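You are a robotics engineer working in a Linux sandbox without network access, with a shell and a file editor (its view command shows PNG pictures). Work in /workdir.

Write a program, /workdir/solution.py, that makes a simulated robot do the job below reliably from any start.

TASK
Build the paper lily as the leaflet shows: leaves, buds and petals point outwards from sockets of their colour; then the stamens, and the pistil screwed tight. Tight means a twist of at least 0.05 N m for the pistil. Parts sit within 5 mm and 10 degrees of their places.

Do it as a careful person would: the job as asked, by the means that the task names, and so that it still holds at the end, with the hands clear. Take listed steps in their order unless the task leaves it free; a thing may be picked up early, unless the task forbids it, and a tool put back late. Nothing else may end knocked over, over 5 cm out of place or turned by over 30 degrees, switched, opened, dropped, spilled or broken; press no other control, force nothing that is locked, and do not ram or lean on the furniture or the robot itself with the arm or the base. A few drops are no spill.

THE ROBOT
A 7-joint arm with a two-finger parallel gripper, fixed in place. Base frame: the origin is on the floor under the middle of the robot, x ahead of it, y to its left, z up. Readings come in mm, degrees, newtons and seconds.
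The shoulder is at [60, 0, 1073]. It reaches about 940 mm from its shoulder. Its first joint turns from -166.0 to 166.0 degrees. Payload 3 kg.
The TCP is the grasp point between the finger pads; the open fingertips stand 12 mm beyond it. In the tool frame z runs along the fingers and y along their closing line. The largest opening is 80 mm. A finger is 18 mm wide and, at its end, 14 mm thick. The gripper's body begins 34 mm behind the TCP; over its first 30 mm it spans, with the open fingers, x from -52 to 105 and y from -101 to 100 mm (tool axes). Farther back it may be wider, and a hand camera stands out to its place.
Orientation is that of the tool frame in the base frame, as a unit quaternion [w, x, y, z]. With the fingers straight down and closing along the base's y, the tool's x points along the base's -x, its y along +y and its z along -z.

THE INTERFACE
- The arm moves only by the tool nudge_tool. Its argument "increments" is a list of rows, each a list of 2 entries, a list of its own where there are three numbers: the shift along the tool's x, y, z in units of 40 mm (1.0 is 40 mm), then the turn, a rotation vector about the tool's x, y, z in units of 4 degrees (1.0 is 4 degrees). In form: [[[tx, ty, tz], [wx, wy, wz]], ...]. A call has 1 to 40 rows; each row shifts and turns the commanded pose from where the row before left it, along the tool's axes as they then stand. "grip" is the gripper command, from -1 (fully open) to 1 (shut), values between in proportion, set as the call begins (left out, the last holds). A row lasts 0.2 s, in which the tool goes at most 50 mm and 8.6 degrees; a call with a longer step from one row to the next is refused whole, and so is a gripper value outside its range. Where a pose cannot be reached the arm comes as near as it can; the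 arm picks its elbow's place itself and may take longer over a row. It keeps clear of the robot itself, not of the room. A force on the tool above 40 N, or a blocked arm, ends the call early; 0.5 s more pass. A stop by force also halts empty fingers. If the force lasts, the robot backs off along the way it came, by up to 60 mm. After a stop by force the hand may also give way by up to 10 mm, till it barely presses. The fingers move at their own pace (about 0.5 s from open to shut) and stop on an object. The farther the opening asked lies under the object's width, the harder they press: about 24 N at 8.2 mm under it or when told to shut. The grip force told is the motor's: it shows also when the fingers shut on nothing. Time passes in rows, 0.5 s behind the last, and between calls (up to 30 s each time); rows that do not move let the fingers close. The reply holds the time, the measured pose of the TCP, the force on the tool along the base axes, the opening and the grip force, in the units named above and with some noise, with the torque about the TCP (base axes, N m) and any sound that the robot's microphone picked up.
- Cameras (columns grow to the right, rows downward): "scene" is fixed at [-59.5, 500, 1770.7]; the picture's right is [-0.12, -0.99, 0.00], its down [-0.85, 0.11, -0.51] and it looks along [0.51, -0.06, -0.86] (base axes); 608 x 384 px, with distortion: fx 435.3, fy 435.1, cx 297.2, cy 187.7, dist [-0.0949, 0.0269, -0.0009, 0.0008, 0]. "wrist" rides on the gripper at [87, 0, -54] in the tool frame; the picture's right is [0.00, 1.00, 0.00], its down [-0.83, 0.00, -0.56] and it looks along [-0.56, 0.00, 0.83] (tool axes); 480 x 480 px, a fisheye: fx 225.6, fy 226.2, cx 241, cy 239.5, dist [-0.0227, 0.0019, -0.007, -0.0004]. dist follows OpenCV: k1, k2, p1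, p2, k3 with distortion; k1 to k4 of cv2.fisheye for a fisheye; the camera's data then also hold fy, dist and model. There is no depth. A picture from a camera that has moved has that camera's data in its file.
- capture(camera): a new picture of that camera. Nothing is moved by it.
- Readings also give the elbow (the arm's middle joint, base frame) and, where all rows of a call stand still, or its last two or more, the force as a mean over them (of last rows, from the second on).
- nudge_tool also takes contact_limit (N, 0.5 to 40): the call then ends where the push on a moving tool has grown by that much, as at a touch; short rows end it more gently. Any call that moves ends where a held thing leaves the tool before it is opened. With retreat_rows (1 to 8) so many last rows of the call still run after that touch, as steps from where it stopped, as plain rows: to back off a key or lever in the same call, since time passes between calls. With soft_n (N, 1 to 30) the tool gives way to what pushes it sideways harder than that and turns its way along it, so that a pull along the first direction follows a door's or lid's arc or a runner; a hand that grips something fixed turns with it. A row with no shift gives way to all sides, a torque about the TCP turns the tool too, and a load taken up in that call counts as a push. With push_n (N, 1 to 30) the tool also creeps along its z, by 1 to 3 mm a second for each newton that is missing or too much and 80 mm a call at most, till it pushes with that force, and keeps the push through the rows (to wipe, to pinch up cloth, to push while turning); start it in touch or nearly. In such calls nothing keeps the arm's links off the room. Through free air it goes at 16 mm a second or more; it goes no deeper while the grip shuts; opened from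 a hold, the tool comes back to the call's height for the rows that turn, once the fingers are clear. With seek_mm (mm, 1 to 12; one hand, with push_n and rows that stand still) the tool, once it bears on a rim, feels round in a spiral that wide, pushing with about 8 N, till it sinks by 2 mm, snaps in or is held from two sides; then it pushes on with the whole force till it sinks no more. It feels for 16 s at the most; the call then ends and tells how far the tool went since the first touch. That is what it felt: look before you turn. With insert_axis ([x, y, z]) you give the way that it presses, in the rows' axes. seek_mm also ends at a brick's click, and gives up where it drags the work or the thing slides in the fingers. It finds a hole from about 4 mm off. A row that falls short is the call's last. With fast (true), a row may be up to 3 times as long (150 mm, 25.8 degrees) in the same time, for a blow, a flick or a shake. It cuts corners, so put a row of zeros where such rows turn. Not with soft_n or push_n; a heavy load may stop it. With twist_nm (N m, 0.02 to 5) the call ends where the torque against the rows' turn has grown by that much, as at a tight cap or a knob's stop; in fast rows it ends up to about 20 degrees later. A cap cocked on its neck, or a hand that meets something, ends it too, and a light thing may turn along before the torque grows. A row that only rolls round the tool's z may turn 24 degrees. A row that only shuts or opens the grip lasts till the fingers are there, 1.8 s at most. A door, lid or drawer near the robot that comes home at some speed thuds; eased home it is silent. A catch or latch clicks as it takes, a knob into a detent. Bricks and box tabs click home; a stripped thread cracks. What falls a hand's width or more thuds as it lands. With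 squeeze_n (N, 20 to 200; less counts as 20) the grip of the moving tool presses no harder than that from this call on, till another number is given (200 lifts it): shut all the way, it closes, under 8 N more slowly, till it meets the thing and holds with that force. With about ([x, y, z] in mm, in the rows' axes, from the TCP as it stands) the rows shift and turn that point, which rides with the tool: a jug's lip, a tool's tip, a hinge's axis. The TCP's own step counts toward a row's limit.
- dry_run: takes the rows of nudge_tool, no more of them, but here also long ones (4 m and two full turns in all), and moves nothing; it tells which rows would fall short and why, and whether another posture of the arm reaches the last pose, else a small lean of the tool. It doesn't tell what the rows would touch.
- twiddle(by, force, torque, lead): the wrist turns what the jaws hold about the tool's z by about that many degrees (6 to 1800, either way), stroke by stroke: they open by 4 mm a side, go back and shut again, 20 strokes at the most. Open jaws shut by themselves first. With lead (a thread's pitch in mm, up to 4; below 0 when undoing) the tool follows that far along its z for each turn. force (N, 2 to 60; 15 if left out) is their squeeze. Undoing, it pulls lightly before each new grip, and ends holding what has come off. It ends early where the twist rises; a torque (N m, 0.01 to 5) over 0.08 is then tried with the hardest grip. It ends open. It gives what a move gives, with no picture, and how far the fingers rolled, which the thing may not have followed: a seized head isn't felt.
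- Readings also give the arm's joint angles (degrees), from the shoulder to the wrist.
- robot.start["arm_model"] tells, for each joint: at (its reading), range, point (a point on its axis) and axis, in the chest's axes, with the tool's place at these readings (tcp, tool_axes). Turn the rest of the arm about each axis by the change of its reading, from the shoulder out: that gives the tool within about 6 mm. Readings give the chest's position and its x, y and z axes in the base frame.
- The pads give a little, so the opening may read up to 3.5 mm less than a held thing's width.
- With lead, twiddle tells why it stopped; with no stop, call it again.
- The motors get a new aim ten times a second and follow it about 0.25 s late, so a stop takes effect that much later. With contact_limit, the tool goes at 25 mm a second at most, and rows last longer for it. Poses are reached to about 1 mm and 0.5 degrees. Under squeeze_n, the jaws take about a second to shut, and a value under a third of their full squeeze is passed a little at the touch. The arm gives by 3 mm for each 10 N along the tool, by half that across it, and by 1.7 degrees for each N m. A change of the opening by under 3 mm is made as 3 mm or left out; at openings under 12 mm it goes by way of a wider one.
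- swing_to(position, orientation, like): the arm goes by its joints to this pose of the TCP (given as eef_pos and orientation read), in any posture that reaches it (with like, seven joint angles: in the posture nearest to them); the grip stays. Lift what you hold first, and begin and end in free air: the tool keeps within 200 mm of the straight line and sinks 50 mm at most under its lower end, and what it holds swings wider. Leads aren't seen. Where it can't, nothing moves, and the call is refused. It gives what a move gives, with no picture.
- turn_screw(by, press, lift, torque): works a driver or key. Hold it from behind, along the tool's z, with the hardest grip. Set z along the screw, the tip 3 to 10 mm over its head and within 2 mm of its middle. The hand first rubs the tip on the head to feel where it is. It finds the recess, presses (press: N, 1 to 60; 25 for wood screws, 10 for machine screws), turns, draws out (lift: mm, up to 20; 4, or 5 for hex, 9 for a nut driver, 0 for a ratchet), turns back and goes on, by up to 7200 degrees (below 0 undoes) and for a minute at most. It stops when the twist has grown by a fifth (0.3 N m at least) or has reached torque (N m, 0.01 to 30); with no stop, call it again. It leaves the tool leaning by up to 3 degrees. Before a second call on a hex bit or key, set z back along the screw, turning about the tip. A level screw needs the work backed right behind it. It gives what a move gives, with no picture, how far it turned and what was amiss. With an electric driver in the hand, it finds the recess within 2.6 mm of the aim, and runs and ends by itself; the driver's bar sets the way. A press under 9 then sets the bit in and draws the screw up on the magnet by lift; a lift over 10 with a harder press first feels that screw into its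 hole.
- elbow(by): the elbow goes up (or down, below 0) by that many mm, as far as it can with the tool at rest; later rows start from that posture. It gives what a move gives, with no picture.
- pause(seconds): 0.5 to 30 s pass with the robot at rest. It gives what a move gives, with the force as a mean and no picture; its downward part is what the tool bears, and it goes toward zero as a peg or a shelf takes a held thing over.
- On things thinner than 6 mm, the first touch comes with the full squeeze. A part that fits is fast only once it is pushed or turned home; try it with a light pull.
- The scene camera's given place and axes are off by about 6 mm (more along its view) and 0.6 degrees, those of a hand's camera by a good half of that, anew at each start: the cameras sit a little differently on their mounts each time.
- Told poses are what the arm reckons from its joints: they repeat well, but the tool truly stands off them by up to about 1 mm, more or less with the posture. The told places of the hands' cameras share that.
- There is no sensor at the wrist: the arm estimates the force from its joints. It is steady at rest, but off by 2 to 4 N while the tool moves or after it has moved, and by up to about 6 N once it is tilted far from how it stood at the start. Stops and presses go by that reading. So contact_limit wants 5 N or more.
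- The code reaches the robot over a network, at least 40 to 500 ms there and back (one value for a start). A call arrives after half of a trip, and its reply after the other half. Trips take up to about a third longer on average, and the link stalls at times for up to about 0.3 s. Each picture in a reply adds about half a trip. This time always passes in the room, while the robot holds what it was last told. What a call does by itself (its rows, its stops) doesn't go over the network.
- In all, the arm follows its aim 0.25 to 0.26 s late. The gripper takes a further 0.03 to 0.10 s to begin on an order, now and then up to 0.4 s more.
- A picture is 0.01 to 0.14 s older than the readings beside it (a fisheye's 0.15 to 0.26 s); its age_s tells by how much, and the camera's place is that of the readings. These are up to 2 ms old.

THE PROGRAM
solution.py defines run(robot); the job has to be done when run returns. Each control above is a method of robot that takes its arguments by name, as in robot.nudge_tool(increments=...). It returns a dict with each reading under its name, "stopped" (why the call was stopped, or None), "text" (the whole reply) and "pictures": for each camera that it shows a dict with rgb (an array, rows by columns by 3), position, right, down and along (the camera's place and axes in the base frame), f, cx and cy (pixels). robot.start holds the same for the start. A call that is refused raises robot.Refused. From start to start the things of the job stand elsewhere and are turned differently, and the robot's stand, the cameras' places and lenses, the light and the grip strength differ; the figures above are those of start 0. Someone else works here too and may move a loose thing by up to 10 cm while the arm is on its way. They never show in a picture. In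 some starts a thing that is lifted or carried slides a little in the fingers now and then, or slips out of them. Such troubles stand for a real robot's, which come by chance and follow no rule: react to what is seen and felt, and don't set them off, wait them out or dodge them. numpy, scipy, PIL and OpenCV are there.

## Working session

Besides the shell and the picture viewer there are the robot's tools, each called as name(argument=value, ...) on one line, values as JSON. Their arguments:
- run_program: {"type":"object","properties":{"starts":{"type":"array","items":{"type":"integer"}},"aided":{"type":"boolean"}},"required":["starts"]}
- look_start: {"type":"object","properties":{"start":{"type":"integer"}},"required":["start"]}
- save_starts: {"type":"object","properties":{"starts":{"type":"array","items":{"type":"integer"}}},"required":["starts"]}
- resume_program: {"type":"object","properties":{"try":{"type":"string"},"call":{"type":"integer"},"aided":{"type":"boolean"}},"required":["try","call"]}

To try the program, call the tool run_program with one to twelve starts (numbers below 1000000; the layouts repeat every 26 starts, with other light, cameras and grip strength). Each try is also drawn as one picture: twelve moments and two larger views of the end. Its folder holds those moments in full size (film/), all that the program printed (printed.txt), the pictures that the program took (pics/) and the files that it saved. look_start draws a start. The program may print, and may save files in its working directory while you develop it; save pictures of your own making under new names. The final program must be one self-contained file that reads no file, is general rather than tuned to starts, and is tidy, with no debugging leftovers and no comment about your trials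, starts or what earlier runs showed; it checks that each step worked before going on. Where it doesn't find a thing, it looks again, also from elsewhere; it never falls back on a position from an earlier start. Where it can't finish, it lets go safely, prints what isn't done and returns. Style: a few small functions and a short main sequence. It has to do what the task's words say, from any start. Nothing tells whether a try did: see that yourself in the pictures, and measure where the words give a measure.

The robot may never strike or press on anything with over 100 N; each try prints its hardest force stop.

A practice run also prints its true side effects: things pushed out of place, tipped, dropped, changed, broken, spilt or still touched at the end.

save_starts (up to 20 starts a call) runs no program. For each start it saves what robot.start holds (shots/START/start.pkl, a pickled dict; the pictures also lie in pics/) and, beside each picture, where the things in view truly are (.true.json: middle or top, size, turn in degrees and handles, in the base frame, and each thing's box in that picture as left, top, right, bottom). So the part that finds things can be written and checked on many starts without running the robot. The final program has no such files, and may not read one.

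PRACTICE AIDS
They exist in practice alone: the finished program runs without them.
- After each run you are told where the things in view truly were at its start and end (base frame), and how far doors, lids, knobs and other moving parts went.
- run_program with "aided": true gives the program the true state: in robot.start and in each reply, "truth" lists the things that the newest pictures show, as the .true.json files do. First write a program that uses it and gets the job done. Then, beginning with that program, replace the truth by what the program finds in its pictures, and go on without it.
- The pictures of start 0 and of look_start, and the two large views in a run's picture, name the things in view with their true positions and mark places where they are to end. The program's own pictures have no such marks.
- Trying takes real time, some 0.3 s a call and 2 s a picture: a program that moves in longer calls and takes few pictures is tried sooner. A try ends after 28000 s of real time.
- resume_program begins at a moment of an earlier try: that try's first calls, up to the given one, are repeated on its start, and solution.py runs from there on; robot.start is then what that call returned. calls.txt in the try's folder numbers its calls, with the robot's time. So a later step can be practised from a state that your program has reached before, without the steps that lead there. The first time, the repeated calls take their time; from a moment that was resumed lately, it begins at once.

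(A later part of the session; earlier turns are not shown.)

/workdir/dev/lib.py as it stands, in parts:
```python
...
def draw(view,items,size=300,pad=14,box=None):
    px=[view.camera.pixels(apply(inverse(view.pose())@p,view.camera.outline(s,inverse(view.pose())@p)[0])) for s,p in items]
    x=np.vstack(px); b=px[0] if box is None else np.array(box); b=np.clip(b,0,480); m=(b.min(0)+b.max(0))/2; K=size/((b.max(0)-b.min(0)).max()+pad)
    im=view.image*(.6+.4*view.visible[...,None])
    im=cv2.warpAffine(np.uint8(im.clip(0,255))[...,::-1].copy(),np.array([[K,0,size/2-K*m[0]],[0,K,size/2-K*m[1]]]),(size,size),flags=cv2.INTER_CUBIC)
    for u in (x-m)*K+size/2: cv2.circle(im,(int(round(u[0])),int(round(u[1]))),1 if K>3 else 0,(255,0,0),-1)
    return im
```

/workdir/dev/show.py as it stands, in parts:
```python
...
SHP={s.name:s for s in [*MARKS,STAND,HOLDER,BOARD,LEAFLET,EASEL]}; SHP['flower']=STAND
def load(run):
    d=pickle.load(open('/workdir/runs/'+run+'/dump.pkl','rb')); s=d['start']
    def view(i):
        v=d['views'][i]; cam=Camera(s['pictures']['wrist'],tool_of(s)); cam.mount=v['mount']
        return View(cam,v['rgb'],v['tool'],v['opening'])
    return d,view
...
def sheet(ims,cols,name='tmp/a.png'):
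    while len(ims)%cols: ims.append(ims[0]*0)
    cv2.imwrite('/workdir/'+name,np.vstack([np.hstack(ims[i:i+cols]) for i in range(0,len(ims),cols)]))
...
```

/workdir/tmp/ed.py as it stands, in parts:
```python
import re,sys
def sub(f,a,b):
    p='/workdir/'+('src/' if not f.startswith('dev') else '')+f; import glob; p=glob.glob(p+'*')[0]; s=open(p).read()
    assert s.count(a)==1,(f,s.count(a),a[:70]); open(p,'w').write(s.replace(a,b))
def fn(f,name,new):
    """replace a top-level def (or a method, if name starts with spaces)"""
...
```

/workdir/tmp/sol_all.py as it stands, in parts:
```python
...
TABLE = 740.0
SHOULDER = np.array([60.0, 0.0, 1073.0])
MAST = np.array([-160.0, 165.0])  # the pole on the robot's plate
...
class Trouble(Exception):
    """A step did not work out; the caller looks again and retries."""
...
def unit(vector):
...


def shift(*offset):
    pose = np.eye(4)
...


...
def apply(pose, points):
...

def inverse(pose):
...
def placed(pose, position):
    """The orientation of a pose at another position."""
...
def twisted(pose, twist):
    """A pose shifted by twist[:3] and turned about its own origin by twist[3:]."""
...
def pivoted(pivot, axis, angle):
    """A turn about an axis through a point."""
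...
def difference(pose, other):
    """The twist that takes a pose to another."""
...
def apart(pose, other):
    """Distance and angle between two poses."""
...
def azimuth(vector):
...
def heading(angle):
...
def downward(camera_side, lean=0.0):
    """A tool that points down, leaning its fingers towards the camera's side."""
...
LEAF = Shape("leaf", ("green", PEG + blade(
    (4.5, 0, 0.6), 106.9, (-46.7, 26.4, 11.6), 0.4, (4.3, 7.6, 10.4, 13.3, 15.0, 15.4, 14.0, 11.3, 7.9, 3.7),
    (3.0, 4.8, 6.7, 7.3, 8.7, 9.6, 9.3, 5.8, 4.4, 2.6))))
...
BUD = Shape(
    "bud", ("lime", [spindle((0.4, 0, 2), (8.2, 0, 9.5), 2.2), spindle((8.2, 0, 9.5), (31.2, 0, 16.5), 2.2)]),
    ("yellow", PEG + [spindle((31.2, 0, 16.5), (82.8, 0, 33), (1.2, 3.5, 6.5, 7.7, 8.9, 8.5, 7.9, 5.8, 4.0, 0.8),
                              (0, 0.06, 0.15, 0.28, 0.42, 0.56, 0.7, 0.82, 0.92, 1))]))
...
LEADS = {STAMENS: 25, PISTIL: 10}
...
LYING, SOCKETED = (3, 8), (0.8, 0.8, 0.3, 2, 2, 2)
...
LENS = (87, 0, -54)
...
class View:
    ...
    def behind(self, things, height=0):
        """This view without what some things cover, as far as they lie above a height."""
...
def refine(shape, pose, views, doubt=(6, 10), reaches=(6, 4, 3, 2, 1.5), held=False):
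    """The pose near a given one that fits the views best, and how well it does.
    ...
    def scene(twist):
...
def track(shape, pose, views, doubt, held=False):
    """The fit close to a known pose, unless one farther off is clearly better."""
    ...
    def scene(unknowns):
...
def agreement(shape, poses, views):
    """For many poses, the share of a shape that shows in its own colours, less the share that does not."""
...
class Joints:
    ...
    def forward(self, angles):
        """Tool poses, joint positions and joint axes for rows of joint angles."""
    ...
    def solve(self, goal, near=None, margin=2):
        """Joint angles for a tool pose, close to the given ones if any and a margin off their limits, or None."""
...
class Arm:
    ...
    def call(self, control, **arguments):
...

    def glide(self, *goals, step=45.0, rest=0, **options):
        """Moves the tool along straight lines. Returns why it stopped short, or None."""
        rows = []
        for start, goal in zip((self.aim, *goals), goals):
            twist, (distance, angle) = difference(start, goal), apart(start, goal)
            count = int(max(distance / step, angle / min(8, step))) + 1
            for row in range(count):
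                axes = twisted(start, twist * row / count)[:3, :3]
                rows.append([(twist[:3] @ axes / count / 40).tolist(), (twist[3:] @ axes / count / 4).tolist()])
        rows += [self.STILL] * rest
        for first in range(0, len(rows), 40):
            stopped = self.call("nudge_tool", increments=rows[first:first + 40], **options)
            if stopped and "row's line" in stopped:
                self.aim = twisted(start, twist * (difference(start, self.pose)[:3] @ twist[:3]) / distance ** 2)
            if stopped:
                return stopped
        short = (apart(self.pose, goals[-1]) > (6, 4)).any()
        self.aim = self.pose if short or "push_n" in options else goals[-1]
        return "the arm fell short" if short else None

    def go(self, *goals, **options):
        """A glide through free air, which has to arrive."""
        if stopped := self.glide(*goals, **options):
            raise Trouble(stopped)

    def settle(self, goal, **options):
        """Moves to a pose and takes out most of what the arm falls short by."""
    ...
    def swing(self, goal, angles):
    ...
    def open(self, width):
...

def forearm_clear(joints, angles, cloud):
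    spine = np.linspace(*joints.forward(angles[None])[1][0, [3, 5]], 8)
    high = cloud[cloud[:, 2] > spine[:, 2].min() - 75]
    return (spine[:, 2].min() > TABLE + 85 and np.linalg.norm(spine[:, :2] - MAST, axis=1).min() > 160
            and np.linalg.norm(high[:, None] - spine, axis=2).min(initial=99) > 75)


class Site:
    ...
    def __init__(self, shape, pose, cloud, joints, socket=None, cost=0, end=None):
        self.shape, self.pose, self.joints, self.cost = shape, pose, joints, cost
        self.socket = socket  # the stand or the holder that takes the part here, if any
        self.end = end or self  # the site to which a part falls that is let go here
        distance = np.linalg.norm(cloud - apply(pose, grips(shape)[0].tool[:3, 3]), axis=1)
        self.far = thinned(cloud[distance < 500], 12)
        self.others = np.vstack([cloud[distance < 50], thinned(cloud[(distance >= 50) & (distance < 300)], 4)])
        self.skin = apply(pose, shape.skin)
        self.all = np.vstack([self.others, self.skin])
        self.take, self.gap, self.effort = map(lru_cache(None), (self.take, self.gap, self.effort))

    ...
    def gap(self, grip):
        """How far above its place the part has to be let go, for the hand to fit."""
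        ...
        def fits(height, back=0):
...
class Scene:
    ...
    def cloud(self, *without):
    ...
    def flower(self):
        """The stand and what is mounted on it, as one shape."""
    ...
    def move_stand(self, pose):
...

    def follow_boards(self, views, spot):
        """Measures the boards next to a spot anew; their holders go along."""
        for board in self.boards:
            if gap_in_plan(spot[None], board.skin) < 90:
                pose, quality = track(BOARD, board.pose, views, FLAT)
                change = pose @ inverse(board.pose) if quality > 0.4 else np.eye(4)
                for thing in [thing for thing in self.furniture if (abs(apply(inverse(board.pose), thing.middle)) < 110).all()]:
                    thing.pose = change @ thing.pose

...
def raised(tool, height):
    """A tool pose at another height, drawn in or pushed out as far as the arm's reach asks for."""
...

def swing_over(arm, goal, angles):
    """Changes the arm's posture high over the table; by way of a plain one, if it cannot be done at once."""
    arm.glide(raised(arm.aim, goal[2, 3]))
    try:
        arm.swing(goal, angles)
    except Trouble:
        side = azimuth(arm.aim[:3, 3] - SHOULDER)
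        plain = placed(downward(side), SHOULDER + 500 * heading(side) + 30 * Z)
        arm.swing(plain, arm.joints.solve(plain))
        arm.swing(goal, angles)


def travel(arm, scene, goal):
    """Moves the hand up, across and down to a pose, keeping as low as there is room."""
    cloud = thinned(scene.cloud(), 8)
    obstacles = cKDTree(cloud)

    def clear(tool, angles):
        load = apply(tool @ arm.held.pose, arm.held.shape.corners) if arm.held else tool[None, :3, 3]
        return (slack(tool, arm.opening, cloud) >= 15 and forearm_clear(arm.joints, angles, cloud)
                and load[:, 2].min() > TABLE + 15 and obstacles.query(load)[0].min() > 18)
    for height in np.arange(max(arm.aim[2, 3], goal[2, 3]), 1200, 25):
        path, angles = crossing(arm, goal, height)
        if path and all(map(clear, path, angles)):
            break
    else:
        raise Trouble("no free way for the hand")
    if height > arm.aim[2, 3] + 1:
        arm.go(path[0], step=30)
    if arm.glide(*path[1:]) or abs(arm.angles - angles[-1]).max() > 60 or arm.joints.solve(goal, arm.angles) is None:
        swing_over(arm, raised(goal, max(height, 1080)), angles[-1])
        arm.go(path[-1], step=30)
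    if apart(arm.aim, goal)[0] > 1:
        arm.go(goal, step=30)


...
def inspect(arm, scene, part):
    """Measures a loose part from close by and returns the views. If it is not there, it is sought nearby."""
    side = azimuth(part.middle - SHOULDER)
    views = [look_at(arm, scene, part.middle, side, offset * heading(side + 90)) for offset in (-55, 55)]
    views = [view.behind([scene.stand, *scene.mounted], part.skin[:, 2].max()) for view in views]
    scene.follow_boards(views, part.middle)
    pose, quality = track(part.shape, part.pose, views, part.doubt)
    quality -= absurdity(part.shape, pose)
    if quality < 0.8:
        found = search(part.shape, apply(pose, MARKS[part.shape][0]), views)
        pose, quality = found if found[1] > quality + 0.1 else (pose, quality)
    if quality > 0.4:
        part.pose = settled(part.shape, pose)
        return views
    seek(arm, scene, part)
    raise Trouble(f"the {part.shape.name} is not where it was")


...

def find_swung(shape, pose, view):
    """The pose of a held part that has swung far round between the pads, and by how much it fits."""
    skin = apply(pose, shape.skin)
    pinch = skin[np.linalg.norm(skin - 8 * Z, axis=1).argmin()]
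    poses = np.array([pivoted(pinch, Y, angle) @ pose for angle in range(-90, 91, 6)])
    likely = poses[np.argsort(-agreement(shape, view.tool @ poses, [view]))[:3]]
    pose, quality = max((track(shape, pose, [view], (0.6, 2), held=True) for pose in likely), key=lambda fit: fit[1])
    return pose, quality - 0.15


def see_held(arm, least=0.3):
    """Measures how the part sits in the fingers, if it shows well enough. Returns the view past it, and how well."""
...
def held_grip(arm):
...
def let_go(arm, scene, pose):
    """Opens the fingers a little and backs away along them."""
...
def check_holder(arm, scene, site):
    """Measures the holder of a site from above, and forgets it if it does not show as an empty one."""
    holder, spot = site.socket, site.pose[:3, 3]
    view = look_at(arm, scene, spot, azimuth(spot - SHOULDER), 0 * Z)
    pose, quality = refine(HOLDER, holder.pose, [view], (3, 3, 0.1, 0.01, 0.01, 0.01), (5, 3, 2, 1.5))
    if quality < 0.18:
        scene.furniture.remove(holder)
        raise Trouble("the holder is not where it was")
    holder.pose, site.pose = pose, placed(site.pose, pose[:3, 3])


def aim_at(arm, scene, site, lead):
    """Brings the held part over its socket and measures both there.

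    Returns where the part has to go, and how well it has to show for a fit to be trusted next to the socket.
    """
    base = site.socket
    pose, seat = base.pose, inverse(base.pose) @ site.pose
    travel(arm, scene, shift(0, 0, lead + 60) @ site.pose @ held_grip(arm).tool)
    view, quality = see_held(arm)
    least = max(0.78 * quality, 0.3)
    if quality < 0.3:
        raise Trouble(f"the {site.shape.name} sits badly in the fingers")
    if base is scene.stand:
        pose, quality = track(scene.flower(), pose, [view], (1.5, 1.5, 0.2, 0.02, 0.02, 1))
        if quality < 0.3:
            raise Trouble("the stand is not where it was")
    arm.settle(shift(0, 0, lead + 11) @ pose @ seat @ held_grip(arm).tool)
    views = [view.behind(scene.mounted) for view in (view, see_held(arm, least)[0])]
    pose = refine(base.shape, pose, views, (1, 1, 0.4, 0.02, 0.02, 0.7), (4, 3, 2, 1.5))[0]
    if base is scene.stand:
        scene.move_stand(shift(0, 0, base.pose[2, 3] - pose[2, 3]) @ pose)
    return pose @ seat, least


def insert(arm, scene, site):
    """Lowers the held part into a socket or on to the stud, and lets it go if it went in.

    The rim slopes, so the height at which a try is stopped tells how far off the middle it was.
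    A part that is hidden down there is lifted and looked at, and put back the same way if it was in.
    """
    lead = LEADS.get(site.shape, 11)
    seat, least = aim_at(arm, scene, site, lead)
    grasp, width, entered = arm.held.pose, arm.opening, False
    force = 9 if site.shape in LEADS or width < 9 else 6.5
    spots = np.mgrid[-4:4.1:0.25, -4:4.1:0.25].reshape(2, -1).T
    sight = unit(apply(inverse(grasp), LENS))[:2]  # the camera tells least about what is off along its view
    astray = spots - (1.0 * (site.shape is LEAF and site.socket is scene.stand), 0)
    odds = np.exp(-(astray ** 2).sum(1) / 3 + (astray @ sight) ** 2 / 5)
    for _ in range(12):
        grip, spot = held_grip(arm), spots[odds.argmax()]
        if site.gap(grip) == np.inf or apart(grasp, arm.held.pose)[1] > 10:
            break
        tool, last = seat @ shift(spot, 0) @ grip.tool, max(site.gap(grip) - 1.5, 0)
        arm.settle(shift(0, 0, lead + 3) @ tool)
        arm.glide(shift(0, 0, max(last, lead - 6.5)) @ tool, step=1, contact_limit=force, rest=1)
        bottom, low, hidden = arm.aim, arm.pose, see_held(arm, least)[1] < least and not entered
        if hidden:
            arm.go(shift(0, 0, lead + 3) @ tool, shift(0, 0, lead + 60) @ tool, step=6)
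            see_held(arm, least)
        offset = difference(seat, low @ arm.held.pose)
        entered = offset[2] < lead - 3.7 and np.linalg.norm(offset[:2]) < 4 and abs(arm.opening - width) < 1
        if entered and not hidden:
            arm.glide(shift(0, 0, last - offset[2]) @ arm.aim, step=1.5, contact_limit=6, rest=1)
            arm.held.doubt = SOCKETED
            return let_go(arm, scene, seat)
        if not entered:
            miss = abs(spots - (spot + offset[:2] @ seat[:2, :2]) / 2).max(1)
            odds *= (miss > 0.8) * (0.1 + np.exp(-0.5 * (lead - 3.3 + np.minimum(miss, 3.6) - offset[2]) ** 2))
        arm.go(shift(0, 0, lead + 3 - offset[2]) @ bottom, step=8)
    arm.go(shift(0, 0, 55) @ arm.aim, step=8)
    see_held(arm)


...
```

View /workdir/tmp/a.png

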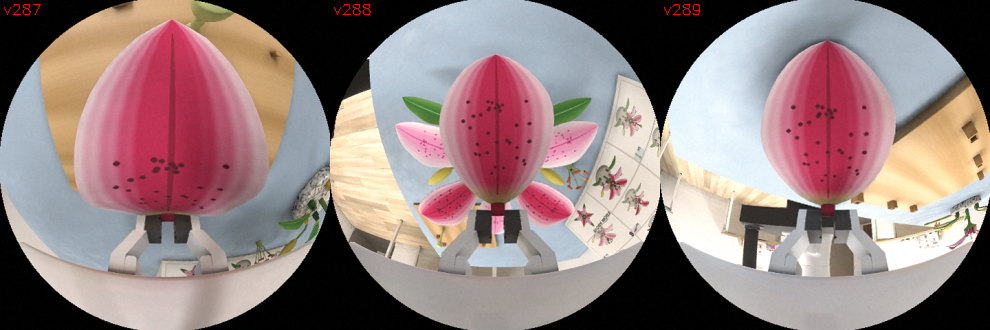

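```bash
cd /workdir && cat > tmp/e.py <<'EOF'
from ed import *
# arm: lag and out of reach
fn('p3','    glide','''
    def glide(self, *goals, step=45.0, rest=0, **options):
        """Moves the tool along straight lines. Returns why it stopped short, or None."""
        rows = []
        for start, goal in zip((self.aim, *goals), goals):
            twist, (distance, angle) = difference(start, goal), apart(start, goal)
            count = int(max(distance / step, angle / min(8, step))) + 1
            for row in range(count):
                axes = twisted(start, twist * row / count)[:3, :3]
                rows.append([(twist[:3] @ axes / count / 40).tolist(), (twist[3:] @ axes / count / 4).tolist()])
        rows += [self.STILL] * rest
        for first in range(0, len(rows), 40):
            self.aim = goal
            if stopped := self.call("nudge_tool", increments=rows[first:first + 40], **options):
                if "row's line" in stopped:
                    self.aim = twisted(start, twist * (difference(start, self.pose)[:3] @ twist[:3]) / distance ** 2)
                return stopped
            if "out of reach" in self.reading["text"]:
                self.aim = self.pose
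                break
        if (apart(self.pose, goal) > (3, 2)).any():  # the arm may still be on its way
            self.call("nudge_tool", increments=[self.STILL] * 4)
        return "the arm fell short" if (apart(self.pose, goal) > (6, 4)).any() else None
''')
# mast only for goals
fn('p4','forearm_clear','''
def forearm_clear(joints, angles, cloud, mast=160):
    spine = np.linspace(*joints.forward(angles[None])[1][0, [3, 5]], 8)
    high = cloud[cloud[:, 2] > spine[:, 2].min() - 75]
    return (spine[:, 2].min() > TABLE + 85 and np.linalg.norm(spine[:, :2] - MAST, axis=1).min() > mast
            and np.linalg.norm(high[:, None] - spine, axis=2).min(initial=99) > 75)
''')
sub('p6','forearm_clear(arm.joints, angles, cloud)\n                and load','forearm_clear(arm.joints, angles, cloud, 0)\n                and load')
sub('p6','''        if path and all(map(clear, path, angles)):
            break
    else:
        raise Trouble("no free way for the hand")
    if height > arm.aim[2, 3] + 1:
        arm.go(path[0], step=30)
    if arm.glide(*path[1:]) or abs(arm.angles - angles[-1]).max() > 60 or arm.joints.solve(goal, arm.angles) is None:
        swing_over(arm, raised(goal, max(height, 1080)), angles[-1])
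        arm.go(path[-1], step=30)
''','''        if path and all(map(clear, path, angles)):
            rise = path[:1] if height > arm.aim[2, 3] + 1 else []
            arrived = not arm.glide(*rise, *path[1:]) and abs(arm.angles - angles[-1]).max() < 60
            break
    else:
        arrived = False
    if not arrived or arm.joints.solve(goal, arm.angles) is None:
        swing_over(arm, goal)
        arm.go(raised(goal, min(height, 1100)), step=30)
''')
fn('p6','swing_over','''
def swing_over(arm, goal):
    """Changes the arm's posture high over the table; by way of a plain one, if it cannot be done at once."""
    above, angles = raised(goal, 1100), arm.joints.solve(goal)
    if angles is None:
        raise Trouble("the place is out of reach")
    arm.glide(raised(arm.aim, max(arm.aim[2, 3], 950)), raised(arm.aim, 1100))
    try:
        arm.swing(above, angles)
    except Trouble:
        side = azimuth(arm.aim[:3, 3] - SHOULDER)
        plain = placed(downward(side), SHOULDER + 500 * heading(side) + 30 * Z)
        arm.swing(plain, arm.joints.solve(plain))
        arm.swing(above, angles)
''')
# sites follow their sockets
sub('p4','''        self.end = end or self  #''','''        self.seat = socket and inverse(socket.pose) @ pose
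        self.end = end or self  #''')
sub('p6','    holder.pose, site.pose = pose, placed(site.pose, pose[:3, 3])\n','    holder.pose = pose\n')
fn('p6','aim_at','''
def aim_at(arm, scene, site, lead):
    """Brings the held part over its socket and measures both there.

    Returns where the part has to go, and how well it has to show for a fit to be trusted next to the socket.
    """
    base, pose = site.socket, site.socket.pose
    travel(arm, scene, shift(0, 0, lead + 60) @ pose @ site.seat @ held_grip(arm).tool)
    view, quality = see_held(arm)
    least = max(0.7 * quality, 0.3)
    if quality < 0.3:
        raise Trouble(f"the {site.shape.name} sits badly in the fingers")
    if base is scene.stand:
        pose, quality = track(scene.flower(), pose, [view], (1, 1, 0.2, 0.02, 0.02, 1))
        if quality < 0.3:
            raise Trouble("the stand is not where it was")
    arm.settle(shift(0, 0, lead + 12) @ pose @ site.seat @ held_grip(arm).tool)
    views = [view.behind(scene.mounted) for view in (view, see_held(arm, least)[0])]
    pose = refine(base.shape, pose, views, (1, 1, 0.4, 0.02, 0.02, 0.7), (4, 3, 2, 1.5))[0]
    if base is scene.stand:
        scene.move_stand(shift(0, 0, base.pose[2, 3] - pose[2, 3]) @ pose)
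    return pose @ site.seat, least
''')
fn('p6','insert','''
def insert(arm, scene, site):
    """Lowers the held part into a socket or on to the stud, and lets it go if it went in.

    The rim slopes, so the height at which a try is stopped tells how far off the middle it was.
    A part that is hidden down there is lifted and looked at, and put back the same way if it was in.
    """
    lead = LEADS.get(site.shape, 11)
    seat, least = aim_at(arm, scene, site, lead)
    grasp, width, entered = arm.held.pose, arm.opening, False
    spots = np.mgrid[-4:4.1:0.25, -4:4.1:0.25].reshape(2, -1).T
    sight = unit(apply(inverse(grasp), LENS))[:2]  # the camera tells least about what is off along its view
    astray = spots - (1.0 * (site.shape is LEAF and site.socket is scene.stand), 0)
    odds = np.exp(-(astray ** 2).sum(1) / 3 + (astray @ sight) ** 2 / 5)

    def inside(offset):
        return offset[2] < lead - 3.7 and np.linalg.norm(offset[:2]) < 3.5 and abs(arm.opening - width) < 1
    for _ in range(9):
        grip, spot = held_grip(arm), spots[odds.argmax()]
        if site.gap(grip) == np.inf or apart(grasp, arm.held.pose)[1] > 10:
            break
        tool, last = seat @ shift(spot, 0) @ grip.tool, np.clip(3, site.gap(grip) - 1.5, site.gap(grip) + 1.5)
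        arm.settle(shift(0, 0, lead + 3) @ tool, contact_limit=14)
        arm.glide(shift(0, 0, max(last, lead - 6.5)) @ tool, step=1, contact_limit=9 if width < 9 else 6.5, rest=1)
        low, seen = inverse(seat) @ arm.pose, see_held(arm, least)[1] > least or entered
        if seen and inside(offset := apply(low, arm.held.pose[:3, 3])):
            arm.glide(shift(0, 0, last - offset[2]) @ arm.aim, step=1.5, contact_limit=6, rest=1)
            arm.held.doubt = SOCKETED
            return let_go(arm, scene, seat)
        arm.go(shift(0, 0, 15) @ arm.aim, step=4)
        seat, least = aim_at(arm, scene, site, lead)
        offset = apply(low, arm.held.pose[:3, 3])
        if not (entered := inside(offset) and not seen):
            miss = abs(spots - (spot + offset[:2]) / 2).max(1)
            odds *= (miss > 0.8) * (0.1 + np.exp(-0.5 * (lead - 3.3 + np.minimum(miss, 3.6) - offset[2]) ** 2))
    arm.go(shift(0, 0, 50) @ arm.aim, step=8)
''')
sub('p6','contact_limit=9 if width < 9 else 6.5','contact_limit=6.5 if soft else 9')
sub('p6','    grasp, width, entered = arm.held.pose, arm.opening, False\n','    grasp, width, entered, soft = arm.held.pose, arm.opening, False, site.shape is BUD and arm.opening > 9\n')
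sub('p5','''    def follow_boards(self, views, spot):
        """Measures the boards next to a spot anew; their holders go along."""
''','''    def follow(self, views, spot):
        """Measures the stand and the boards anew if they are next to a spot; what is on them goes along."""
        if np.linalg.norm((spot - self.stand.middle)[:2]) < 130:
            pose, quality = track(self.flower(), self.stand.pose, views, (2, 2, 0.1, 0.02, 0.02, 2))
            self.move_stand(pose if quality > 0.45 else self.stand.pose)
''')
sub('p6','''    views = [view.behind([scene.stand, *scene.mounted], part.skin[:, 2].max()) for view in views]
    scene.follow_boards(views, part.middle)
''','''    scene.follow(views, part.middle)
    views = [view.behind([scene.stand, *scene.mounted], part.skin[:, 2].max()) for view in views]
''')
fn('p6','find_swung','''
def find_swung(shape, pose, view):
    """The pose of a held part that has swung or slid far between the pads, and by how much it fits."""
    skin = apply(pose, shape.skin)
    pinch = skin[np.linalg.norm(skin - 8 * Z, axis=1).argmin()]
    poses = np.array([shift(x, 0, z) @ pivoted(pinch, Y, angle) @ pose
                      for angle, x, z in product(range(-90, 91, 4), (-3, 0, 3), (-3, 0, 3))])
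    likely = poses[np.argsort(-agreement(shape, view.tool @ poses, [view]))[:24:4]]
    pose, quality = max((track(shape, pose, [view], (0.6, 2), held=True) for pose in likely), key=lambda fit: fit[1])
    return pose, quality - 0.15
''')
EOF
cd tmp && python3 e.py; cd ..; cat > tmp/t17.py <<'EOF'
from show import *
import re
ims=[]
for run in sorted(os.listdir('runs')):
    if run[:3] not in ('035','036','037','038','040') or not os.path.exists(f'runs/{run}/dump.pkl'): continue
    L=open(f'runs/{run}/log.txt').read().split('\n')
    idx=[i for i,l in enumerate(L) if 'sits badly' in l]
    if not idx: continue
    d,view=load(run)
    for i in idx[:2]:
        f=[int(m[1]) for l in L[max(0,i-9):i] if (m:=re.match(r'c\d+ +f(\d+) see_held',l))][-1]
        name,p0,p,vs,q,who=d['fits'][f]; v=view(vs[0]); g=inverse(v.tool)@p0; t=time.time()
        a,qa=find_swung(SHP[name],g,v); print(run,f,name,'op %.1f'%v.opening,'%.2f -> %.2f'%(q,qa),difference(g,a).round(1),'%.1fs'%(time.time()-t))
        ims.append(draw(v,[(SHP[name],v.tool@a)],250,box=[(60,60),(420,420)]))
sheet(ims[:10],5)
EOF
./py tmp/t17.py
```

```text
035_start28 107 bud op 14.4 0.23 -> 0.45 [  0.5   1.2  17.9  11.9 -19.7  -1.2] 0.1s
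035_start28 113 bud op 14.4 0.26 -> 0.40 [  2.7   1.3  17.6  22.  -13.7  -4.1] 0.1s
037_start29 230 red petal op 8.4 0.01 -> -0.11 [-2.5  0.1  1.6  0.2 12.7 -0.6] 0.2s
040_start55 382 red petal op 8.1 0.04 -> 0.08 [ -2.    0.1   6.9  -0.8 -90.8   0.2] 0.2s
040_start63 334 red petal op 8.3 0.23 -> -0.12 [ -1.8   0.    6.3  -0.1 -82.9  -0.1] 0.2s
```

View /workdir/tmp/a.png

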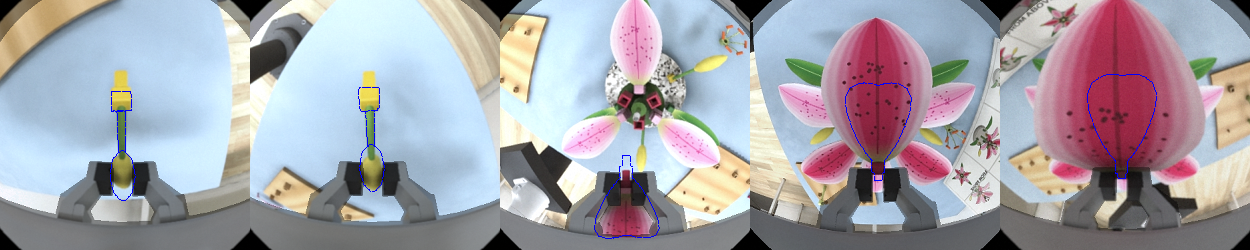

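```bash
cd /workdir && cat > tmp/e.py <<'EOF'
from ed import *
fn('p6','find_swung','''
def find_swung(shape, pose, view):
    """The pose of a held part that has swung or slid far between the pads, and by how much it fits."""
    fits = [refine(shape, shift(0, 0, slide) @ pivoted(7 * Z, Y, angle) @ pose, [view], (3, 0.6, 3, 2, 5, 2),
                   (12, 8, 5, 3, 2, 1.5), held=True) for angle, slide in product(range(-88, 89, 8), (0, 4))]
    pose, quality = max(fits, key=lambda fit: fit[1])
    return pose, quality - 0.15
''')
EOF
cd tmp && python3 e.py; cd ..;  ./py tmp/t17.py
```

```text
035_start28 107 bud op 14.4 0.23 -> 0.31 [  2.9   0.3  17.5   1.2 -22.3   0.3] 0.4s
035_start28 113 bud op 14.4 0.26 -> 0.23 [  3.3  -0.9  18.4   0.3 -23.3  -0.9] 0.4s
037_start29 230 red petal op 8.4 0.01 -> 0.41 [ -8.5   0.   -2.8   0.1 -12.9  -0. ] 0.6s
040_start55 382 red petal op 8.1 0.04 -> 0.39 [ -0.5  -0.1   3.9   0.6 -34.5  -1. ] 0.7s
040_start63 334 red petal op 8.3 0.23 -> 0.19 [-0.4  0.2 -0.3  0.4 -5.2 -0.3] 0.7s
```

View /workdir/tmp/a.png

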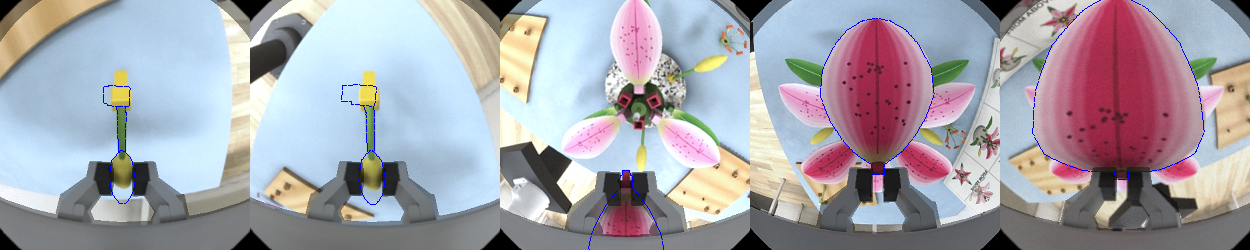

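```bash
cd /workdir; ls; wc -l src/*.py; cat mk; cat dev/tail.py
```

```text
__pycache__
data
dev
lg
mk
pics
py
runs
shots
sm
solution.py
src
start0
tmp
   96 src/p0_head.py
  207 src/p1_shapes.py
  382 src/p2_vision.py
  151 src/p3_arm.py
  230 src/p4_plan.py
  129 src/p5_scene.py
  476 src/p6_moves.py
  157 src/p7_job.py
 1828 total
#!/bin/bash
cd /workdir; cat src/p*.py > solution.py; [ "$1" = final ] || cat dev/tail.py $1 >> solution.py; python3 -m py_compile solution.py && wc -l solution.py


# ======== development hooks (not part of the final program)
import pickle as _pk, time as _time, traceback as _tb, sys as _sys
_L = open('log.txt', 'w'); _V = []; _F = []; _S = {'n': 0, 'arm': None, 'depth': 0, 'scene': None}; _t0 = _time.process_time()
def _eul(p): return ' '.join('%.1f' % v for v in np.r_[p[:3, 3], Rotation.from_matrix(p[:3, :3]).as_euler('ZYX', degrees=True)])
def _v(a): return ' '.join('%.1f' % v for v in np.ravel(a))
def _log(*a):
    print('c%d' % _S['n'], '  ' * _S['depth'], *a, file=_L, flush=True)
def _desc(g, sh):
    e = Rotation.from_matrix(((turn(Y, 17.7) if sh is BUD else np.eye(4)) @ g.tool @ turn(X, 180))[:3, :3]).as_euler('XYZ', degrees=True)
    return 'r%.0fl%.0f%s' % (e[0], e[1], 'i' if abs(e[2]) > 90 else 'o')
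_call = Arm.call
def _c(self, control, **k):
    _S['n'] += 1; _S['arm'] = self
    r = _call(self, control, **k)
    snd = [l for l in self.reading['text'].split('\n') if 'sound' in l.lower() or 'heard' in l.lower()]
    if snd: _log('SOUND', snd)
    if r or 'squeeze_n' in k or control != 'nudge_tool':
        _log(control, {a: b for a, b in k.items() if a in ('contact_limit', 'squeeze_n', 'by')}, 'op %.1f g%.0f' % (self.opening, self.reading['gripper_force']), 'F', _v(self.reading['contact_force']), (r or '')[:90] if control != 'twiddle' else (r, _v(self.pose[:3, 3]), self.reading['text'][:300]))
    return r
Arm.call = _c
_look = Arm.look
def _l(self):
    v = _look(self); _S['n'] += 1; v.n = len(_V)
    _V.append(dict(rgb=v.rgb, tool=v.tool, opening=v.opening, mount=self.camera.mount, call=_S['n'], angles=self.angles)); return v
Arm.look = _l
_vi = View.__init__
def _i(self, camera, rgb, tool, opening): _vi(self, camera, rgb, tool, opening); self.rgb = rgb
View.__init__ = _i
_refine = refine
def refine(shape, pose, views, doubt=(6, 10), reaches=(6, 4, 3, 2, 1.5), held=False):
    frame = views[0].tool if held else np.eye(4)
    p, q = _refine(shape, pose, views, doubt, reaches, held); who = _sys._getframe(1)
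    while who.f_code.co_name.startswith('<'): who = who.f_back
    who = who.f_code.co_name
    if who not in ('search', 'find_holders', 'find_stand', 'find_furniture', 'track'): _fit(who, shape, pose, p, q, views, frame)
    _S['q'] = _S.get('q', [])[-1:] + [q]
    return p, q
def _fit(who, shape, pose, p, q, views, frame, extra=''):
    _log('f%d' % len(_F), who, shape.name, 'v', *[v.n for v in views], 'q %.2f' % q + extra, 'd', _v(difference(pose, p)))
    _F.append((shape.name, frame @ pose, frame @ p, [v.n for v in views], q, who))
_track = track
def track(shape, pose, views, doubt, held=False):
    frame = views[0].tool if held else np.eye(4)
    p, q = _track(shape, pose, views, doubt, held)
    _fit(_sys._getframe(1).f_code.co_name, shape, pose, p, q, views, frame, ' (%.2f %.2f)' % tuple(_S['q'])); return p, q
_search = search
def search(shape, spot, views):
    p, q = _search(shape, spot, views); _fit('search', shape, shift(spot), p, q, views, np.eye(4)); return p, q
def _wrap(name, before=None, after=None):
    f = globals().get(name)
    if f is None: return
    def g(*a, **k):
        if before: _log(name, before(*a, **k))
        _S['depth'] += 1
        try: r = f(*a, **k)
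        finally: _S['depth'] -= 1
        if after: _log(name, '->', after(r, *a, **k))
        return r
    globals()[name] = g
_ti = Trouble.__init__
def _tr(self, *a): _ti(self, *a); _log('TROUBLE', *a); _S.setdefault('tr', []).append('c%d %s' % (_S['n'], str(a[0])[:60]))
Trouble.__init__ = _tr
def _site(s): return '%s(%s)' % (s.socket.shape.name[:5] if s.socket else 'table%d' % s.cost, _eul(s.pose))
def _snap(scene):
    if scene.stand: _S.setdefault('scenes', []).append((_S['n'], [(k, t.shape.name, t.pose.copy()) for k in ('furniture', 'loose', 'mounted') for t in getattr(scene, k)] + [('stand', 'stand', scene.stand.pose.copy())], scene.top))
    return ''
_wrap('advance', lambda arm, sc, sh: '=== %s m%d cpu%d' % (sh.name, len(sc.mounted), _time.process_time() - _t0) + _snap(sc))
_wrap('inspect', None, lambda r, arm, sc, p: p.shape.name + ' ' + _eul(p.pose) + ' r%d low %.1f' % (radius(p.middle), p.skin[:, 2].min() - TABLE) + _snap(sc))
_wrap('carry', lambda arm, sc, p, v, m, *a: 'none' if not m.grip else '%.1f %s %s gap %.1f' % (m.cost, _desc(m.grip, p.shape), _site(m.target), m.target.gap(m.grip)))
_glide = Arm.glide
def _g(self, *goals, **k):
    r = _glide(self, *goals, **k)
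    if r == 'the arm fell short' or 'push_n' in k: _log('PUSH' if 'push_n' in k else 'SHORT', _v(difference(goals[-1], self.pose)), 'z %.1f' % (self.pose[2, 3] - TABLE), 'F', _v(self.reading['contact_force']), 'st %d' % stretch(goals[-1]), *([self.angles.round().astype(int), self.reading['text'][:160].replace('\n', '|')] if r else []))
    return r
Arm.glide = _g
_wrap('take_hold', None, lambda r, arm, sc, p, g, v: 'held-plan ' + _v(difference(inverse(g.tool), arm.held.pose)))
_wrap('insert', lambda arm, sc, s: _site(s) + ' gap %.1f' % s.gap(held_grip(arm)) + _snap(sc))
_wrap('let_go', lambda arm, sc, p: 'off ' + _v(difference(np.eye(4), inverse(p) @ arm.pose @ arm.held.pose)))
_wrap('lay', lambda arm, sc, s, *a: _site(s))
for _n in ('free_hand', 'swing_over', 'seek', 'coax', 'clear', 'shift_stand', 'tighten', 'gather'): _wrap(_n, lambda *a: '')
_wrap('stroke', None, lambda r, arm, sc, p, w, pu, op: 'op%d x%d about x%d %d ' % (op, *apply(inverse(p.pose), [w[1], w[0]])[:, 0], w[2]) + (_desc(Grip(turn(Z, -azimuth(r[0][:3, 3] - SHOULDER)) @ r[0], 0, 0), None) + ' at ' + _v(apply(inverse(p.pose), apply(r[0], 12 * Z))) + ' st%d' % max(map(stretch, r)) + ' exp ' + _eul(pivoted(w[0], Z, w[2]) @ p.pose) if r else 'none'))
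_wrap('locate_stand', None, lambda r, arm, sc: _eul(sc.stand.pose))
_wrap('survey', None, lambda r, arm, sc, *a: 'stand %s r%d loose %d' % (_eul(sc.stand.pose), radius(sc.stand.pose[:3, 3]), len(sc.loose)) + _snap(sc))
_si = Scene.__init__
def _s(self, *a): _si(self, *a); _S['scene'] = self
Scene.__init__ = _s
_run = run
def run(robot):
    try: _run(robot)
    except Exception: _log(_tb.format_exc()); print(_tb.format_exc()[-400:])
    sc = _S['scene']; _snap(sc)
    print('mounted', len(sc.mounted), 'calls', _S['n'], 'cpu %d' % (_time.process_time() - _t0), 'troubles', len(_S.get('tr', [])), _S.get('tr', [])[:4])
    _pk.dump(dict(views=_V, fits=_F, scenes=_S['scenes'], start=dict(robot.start)), open('dump.pkl', 'wb'))
```

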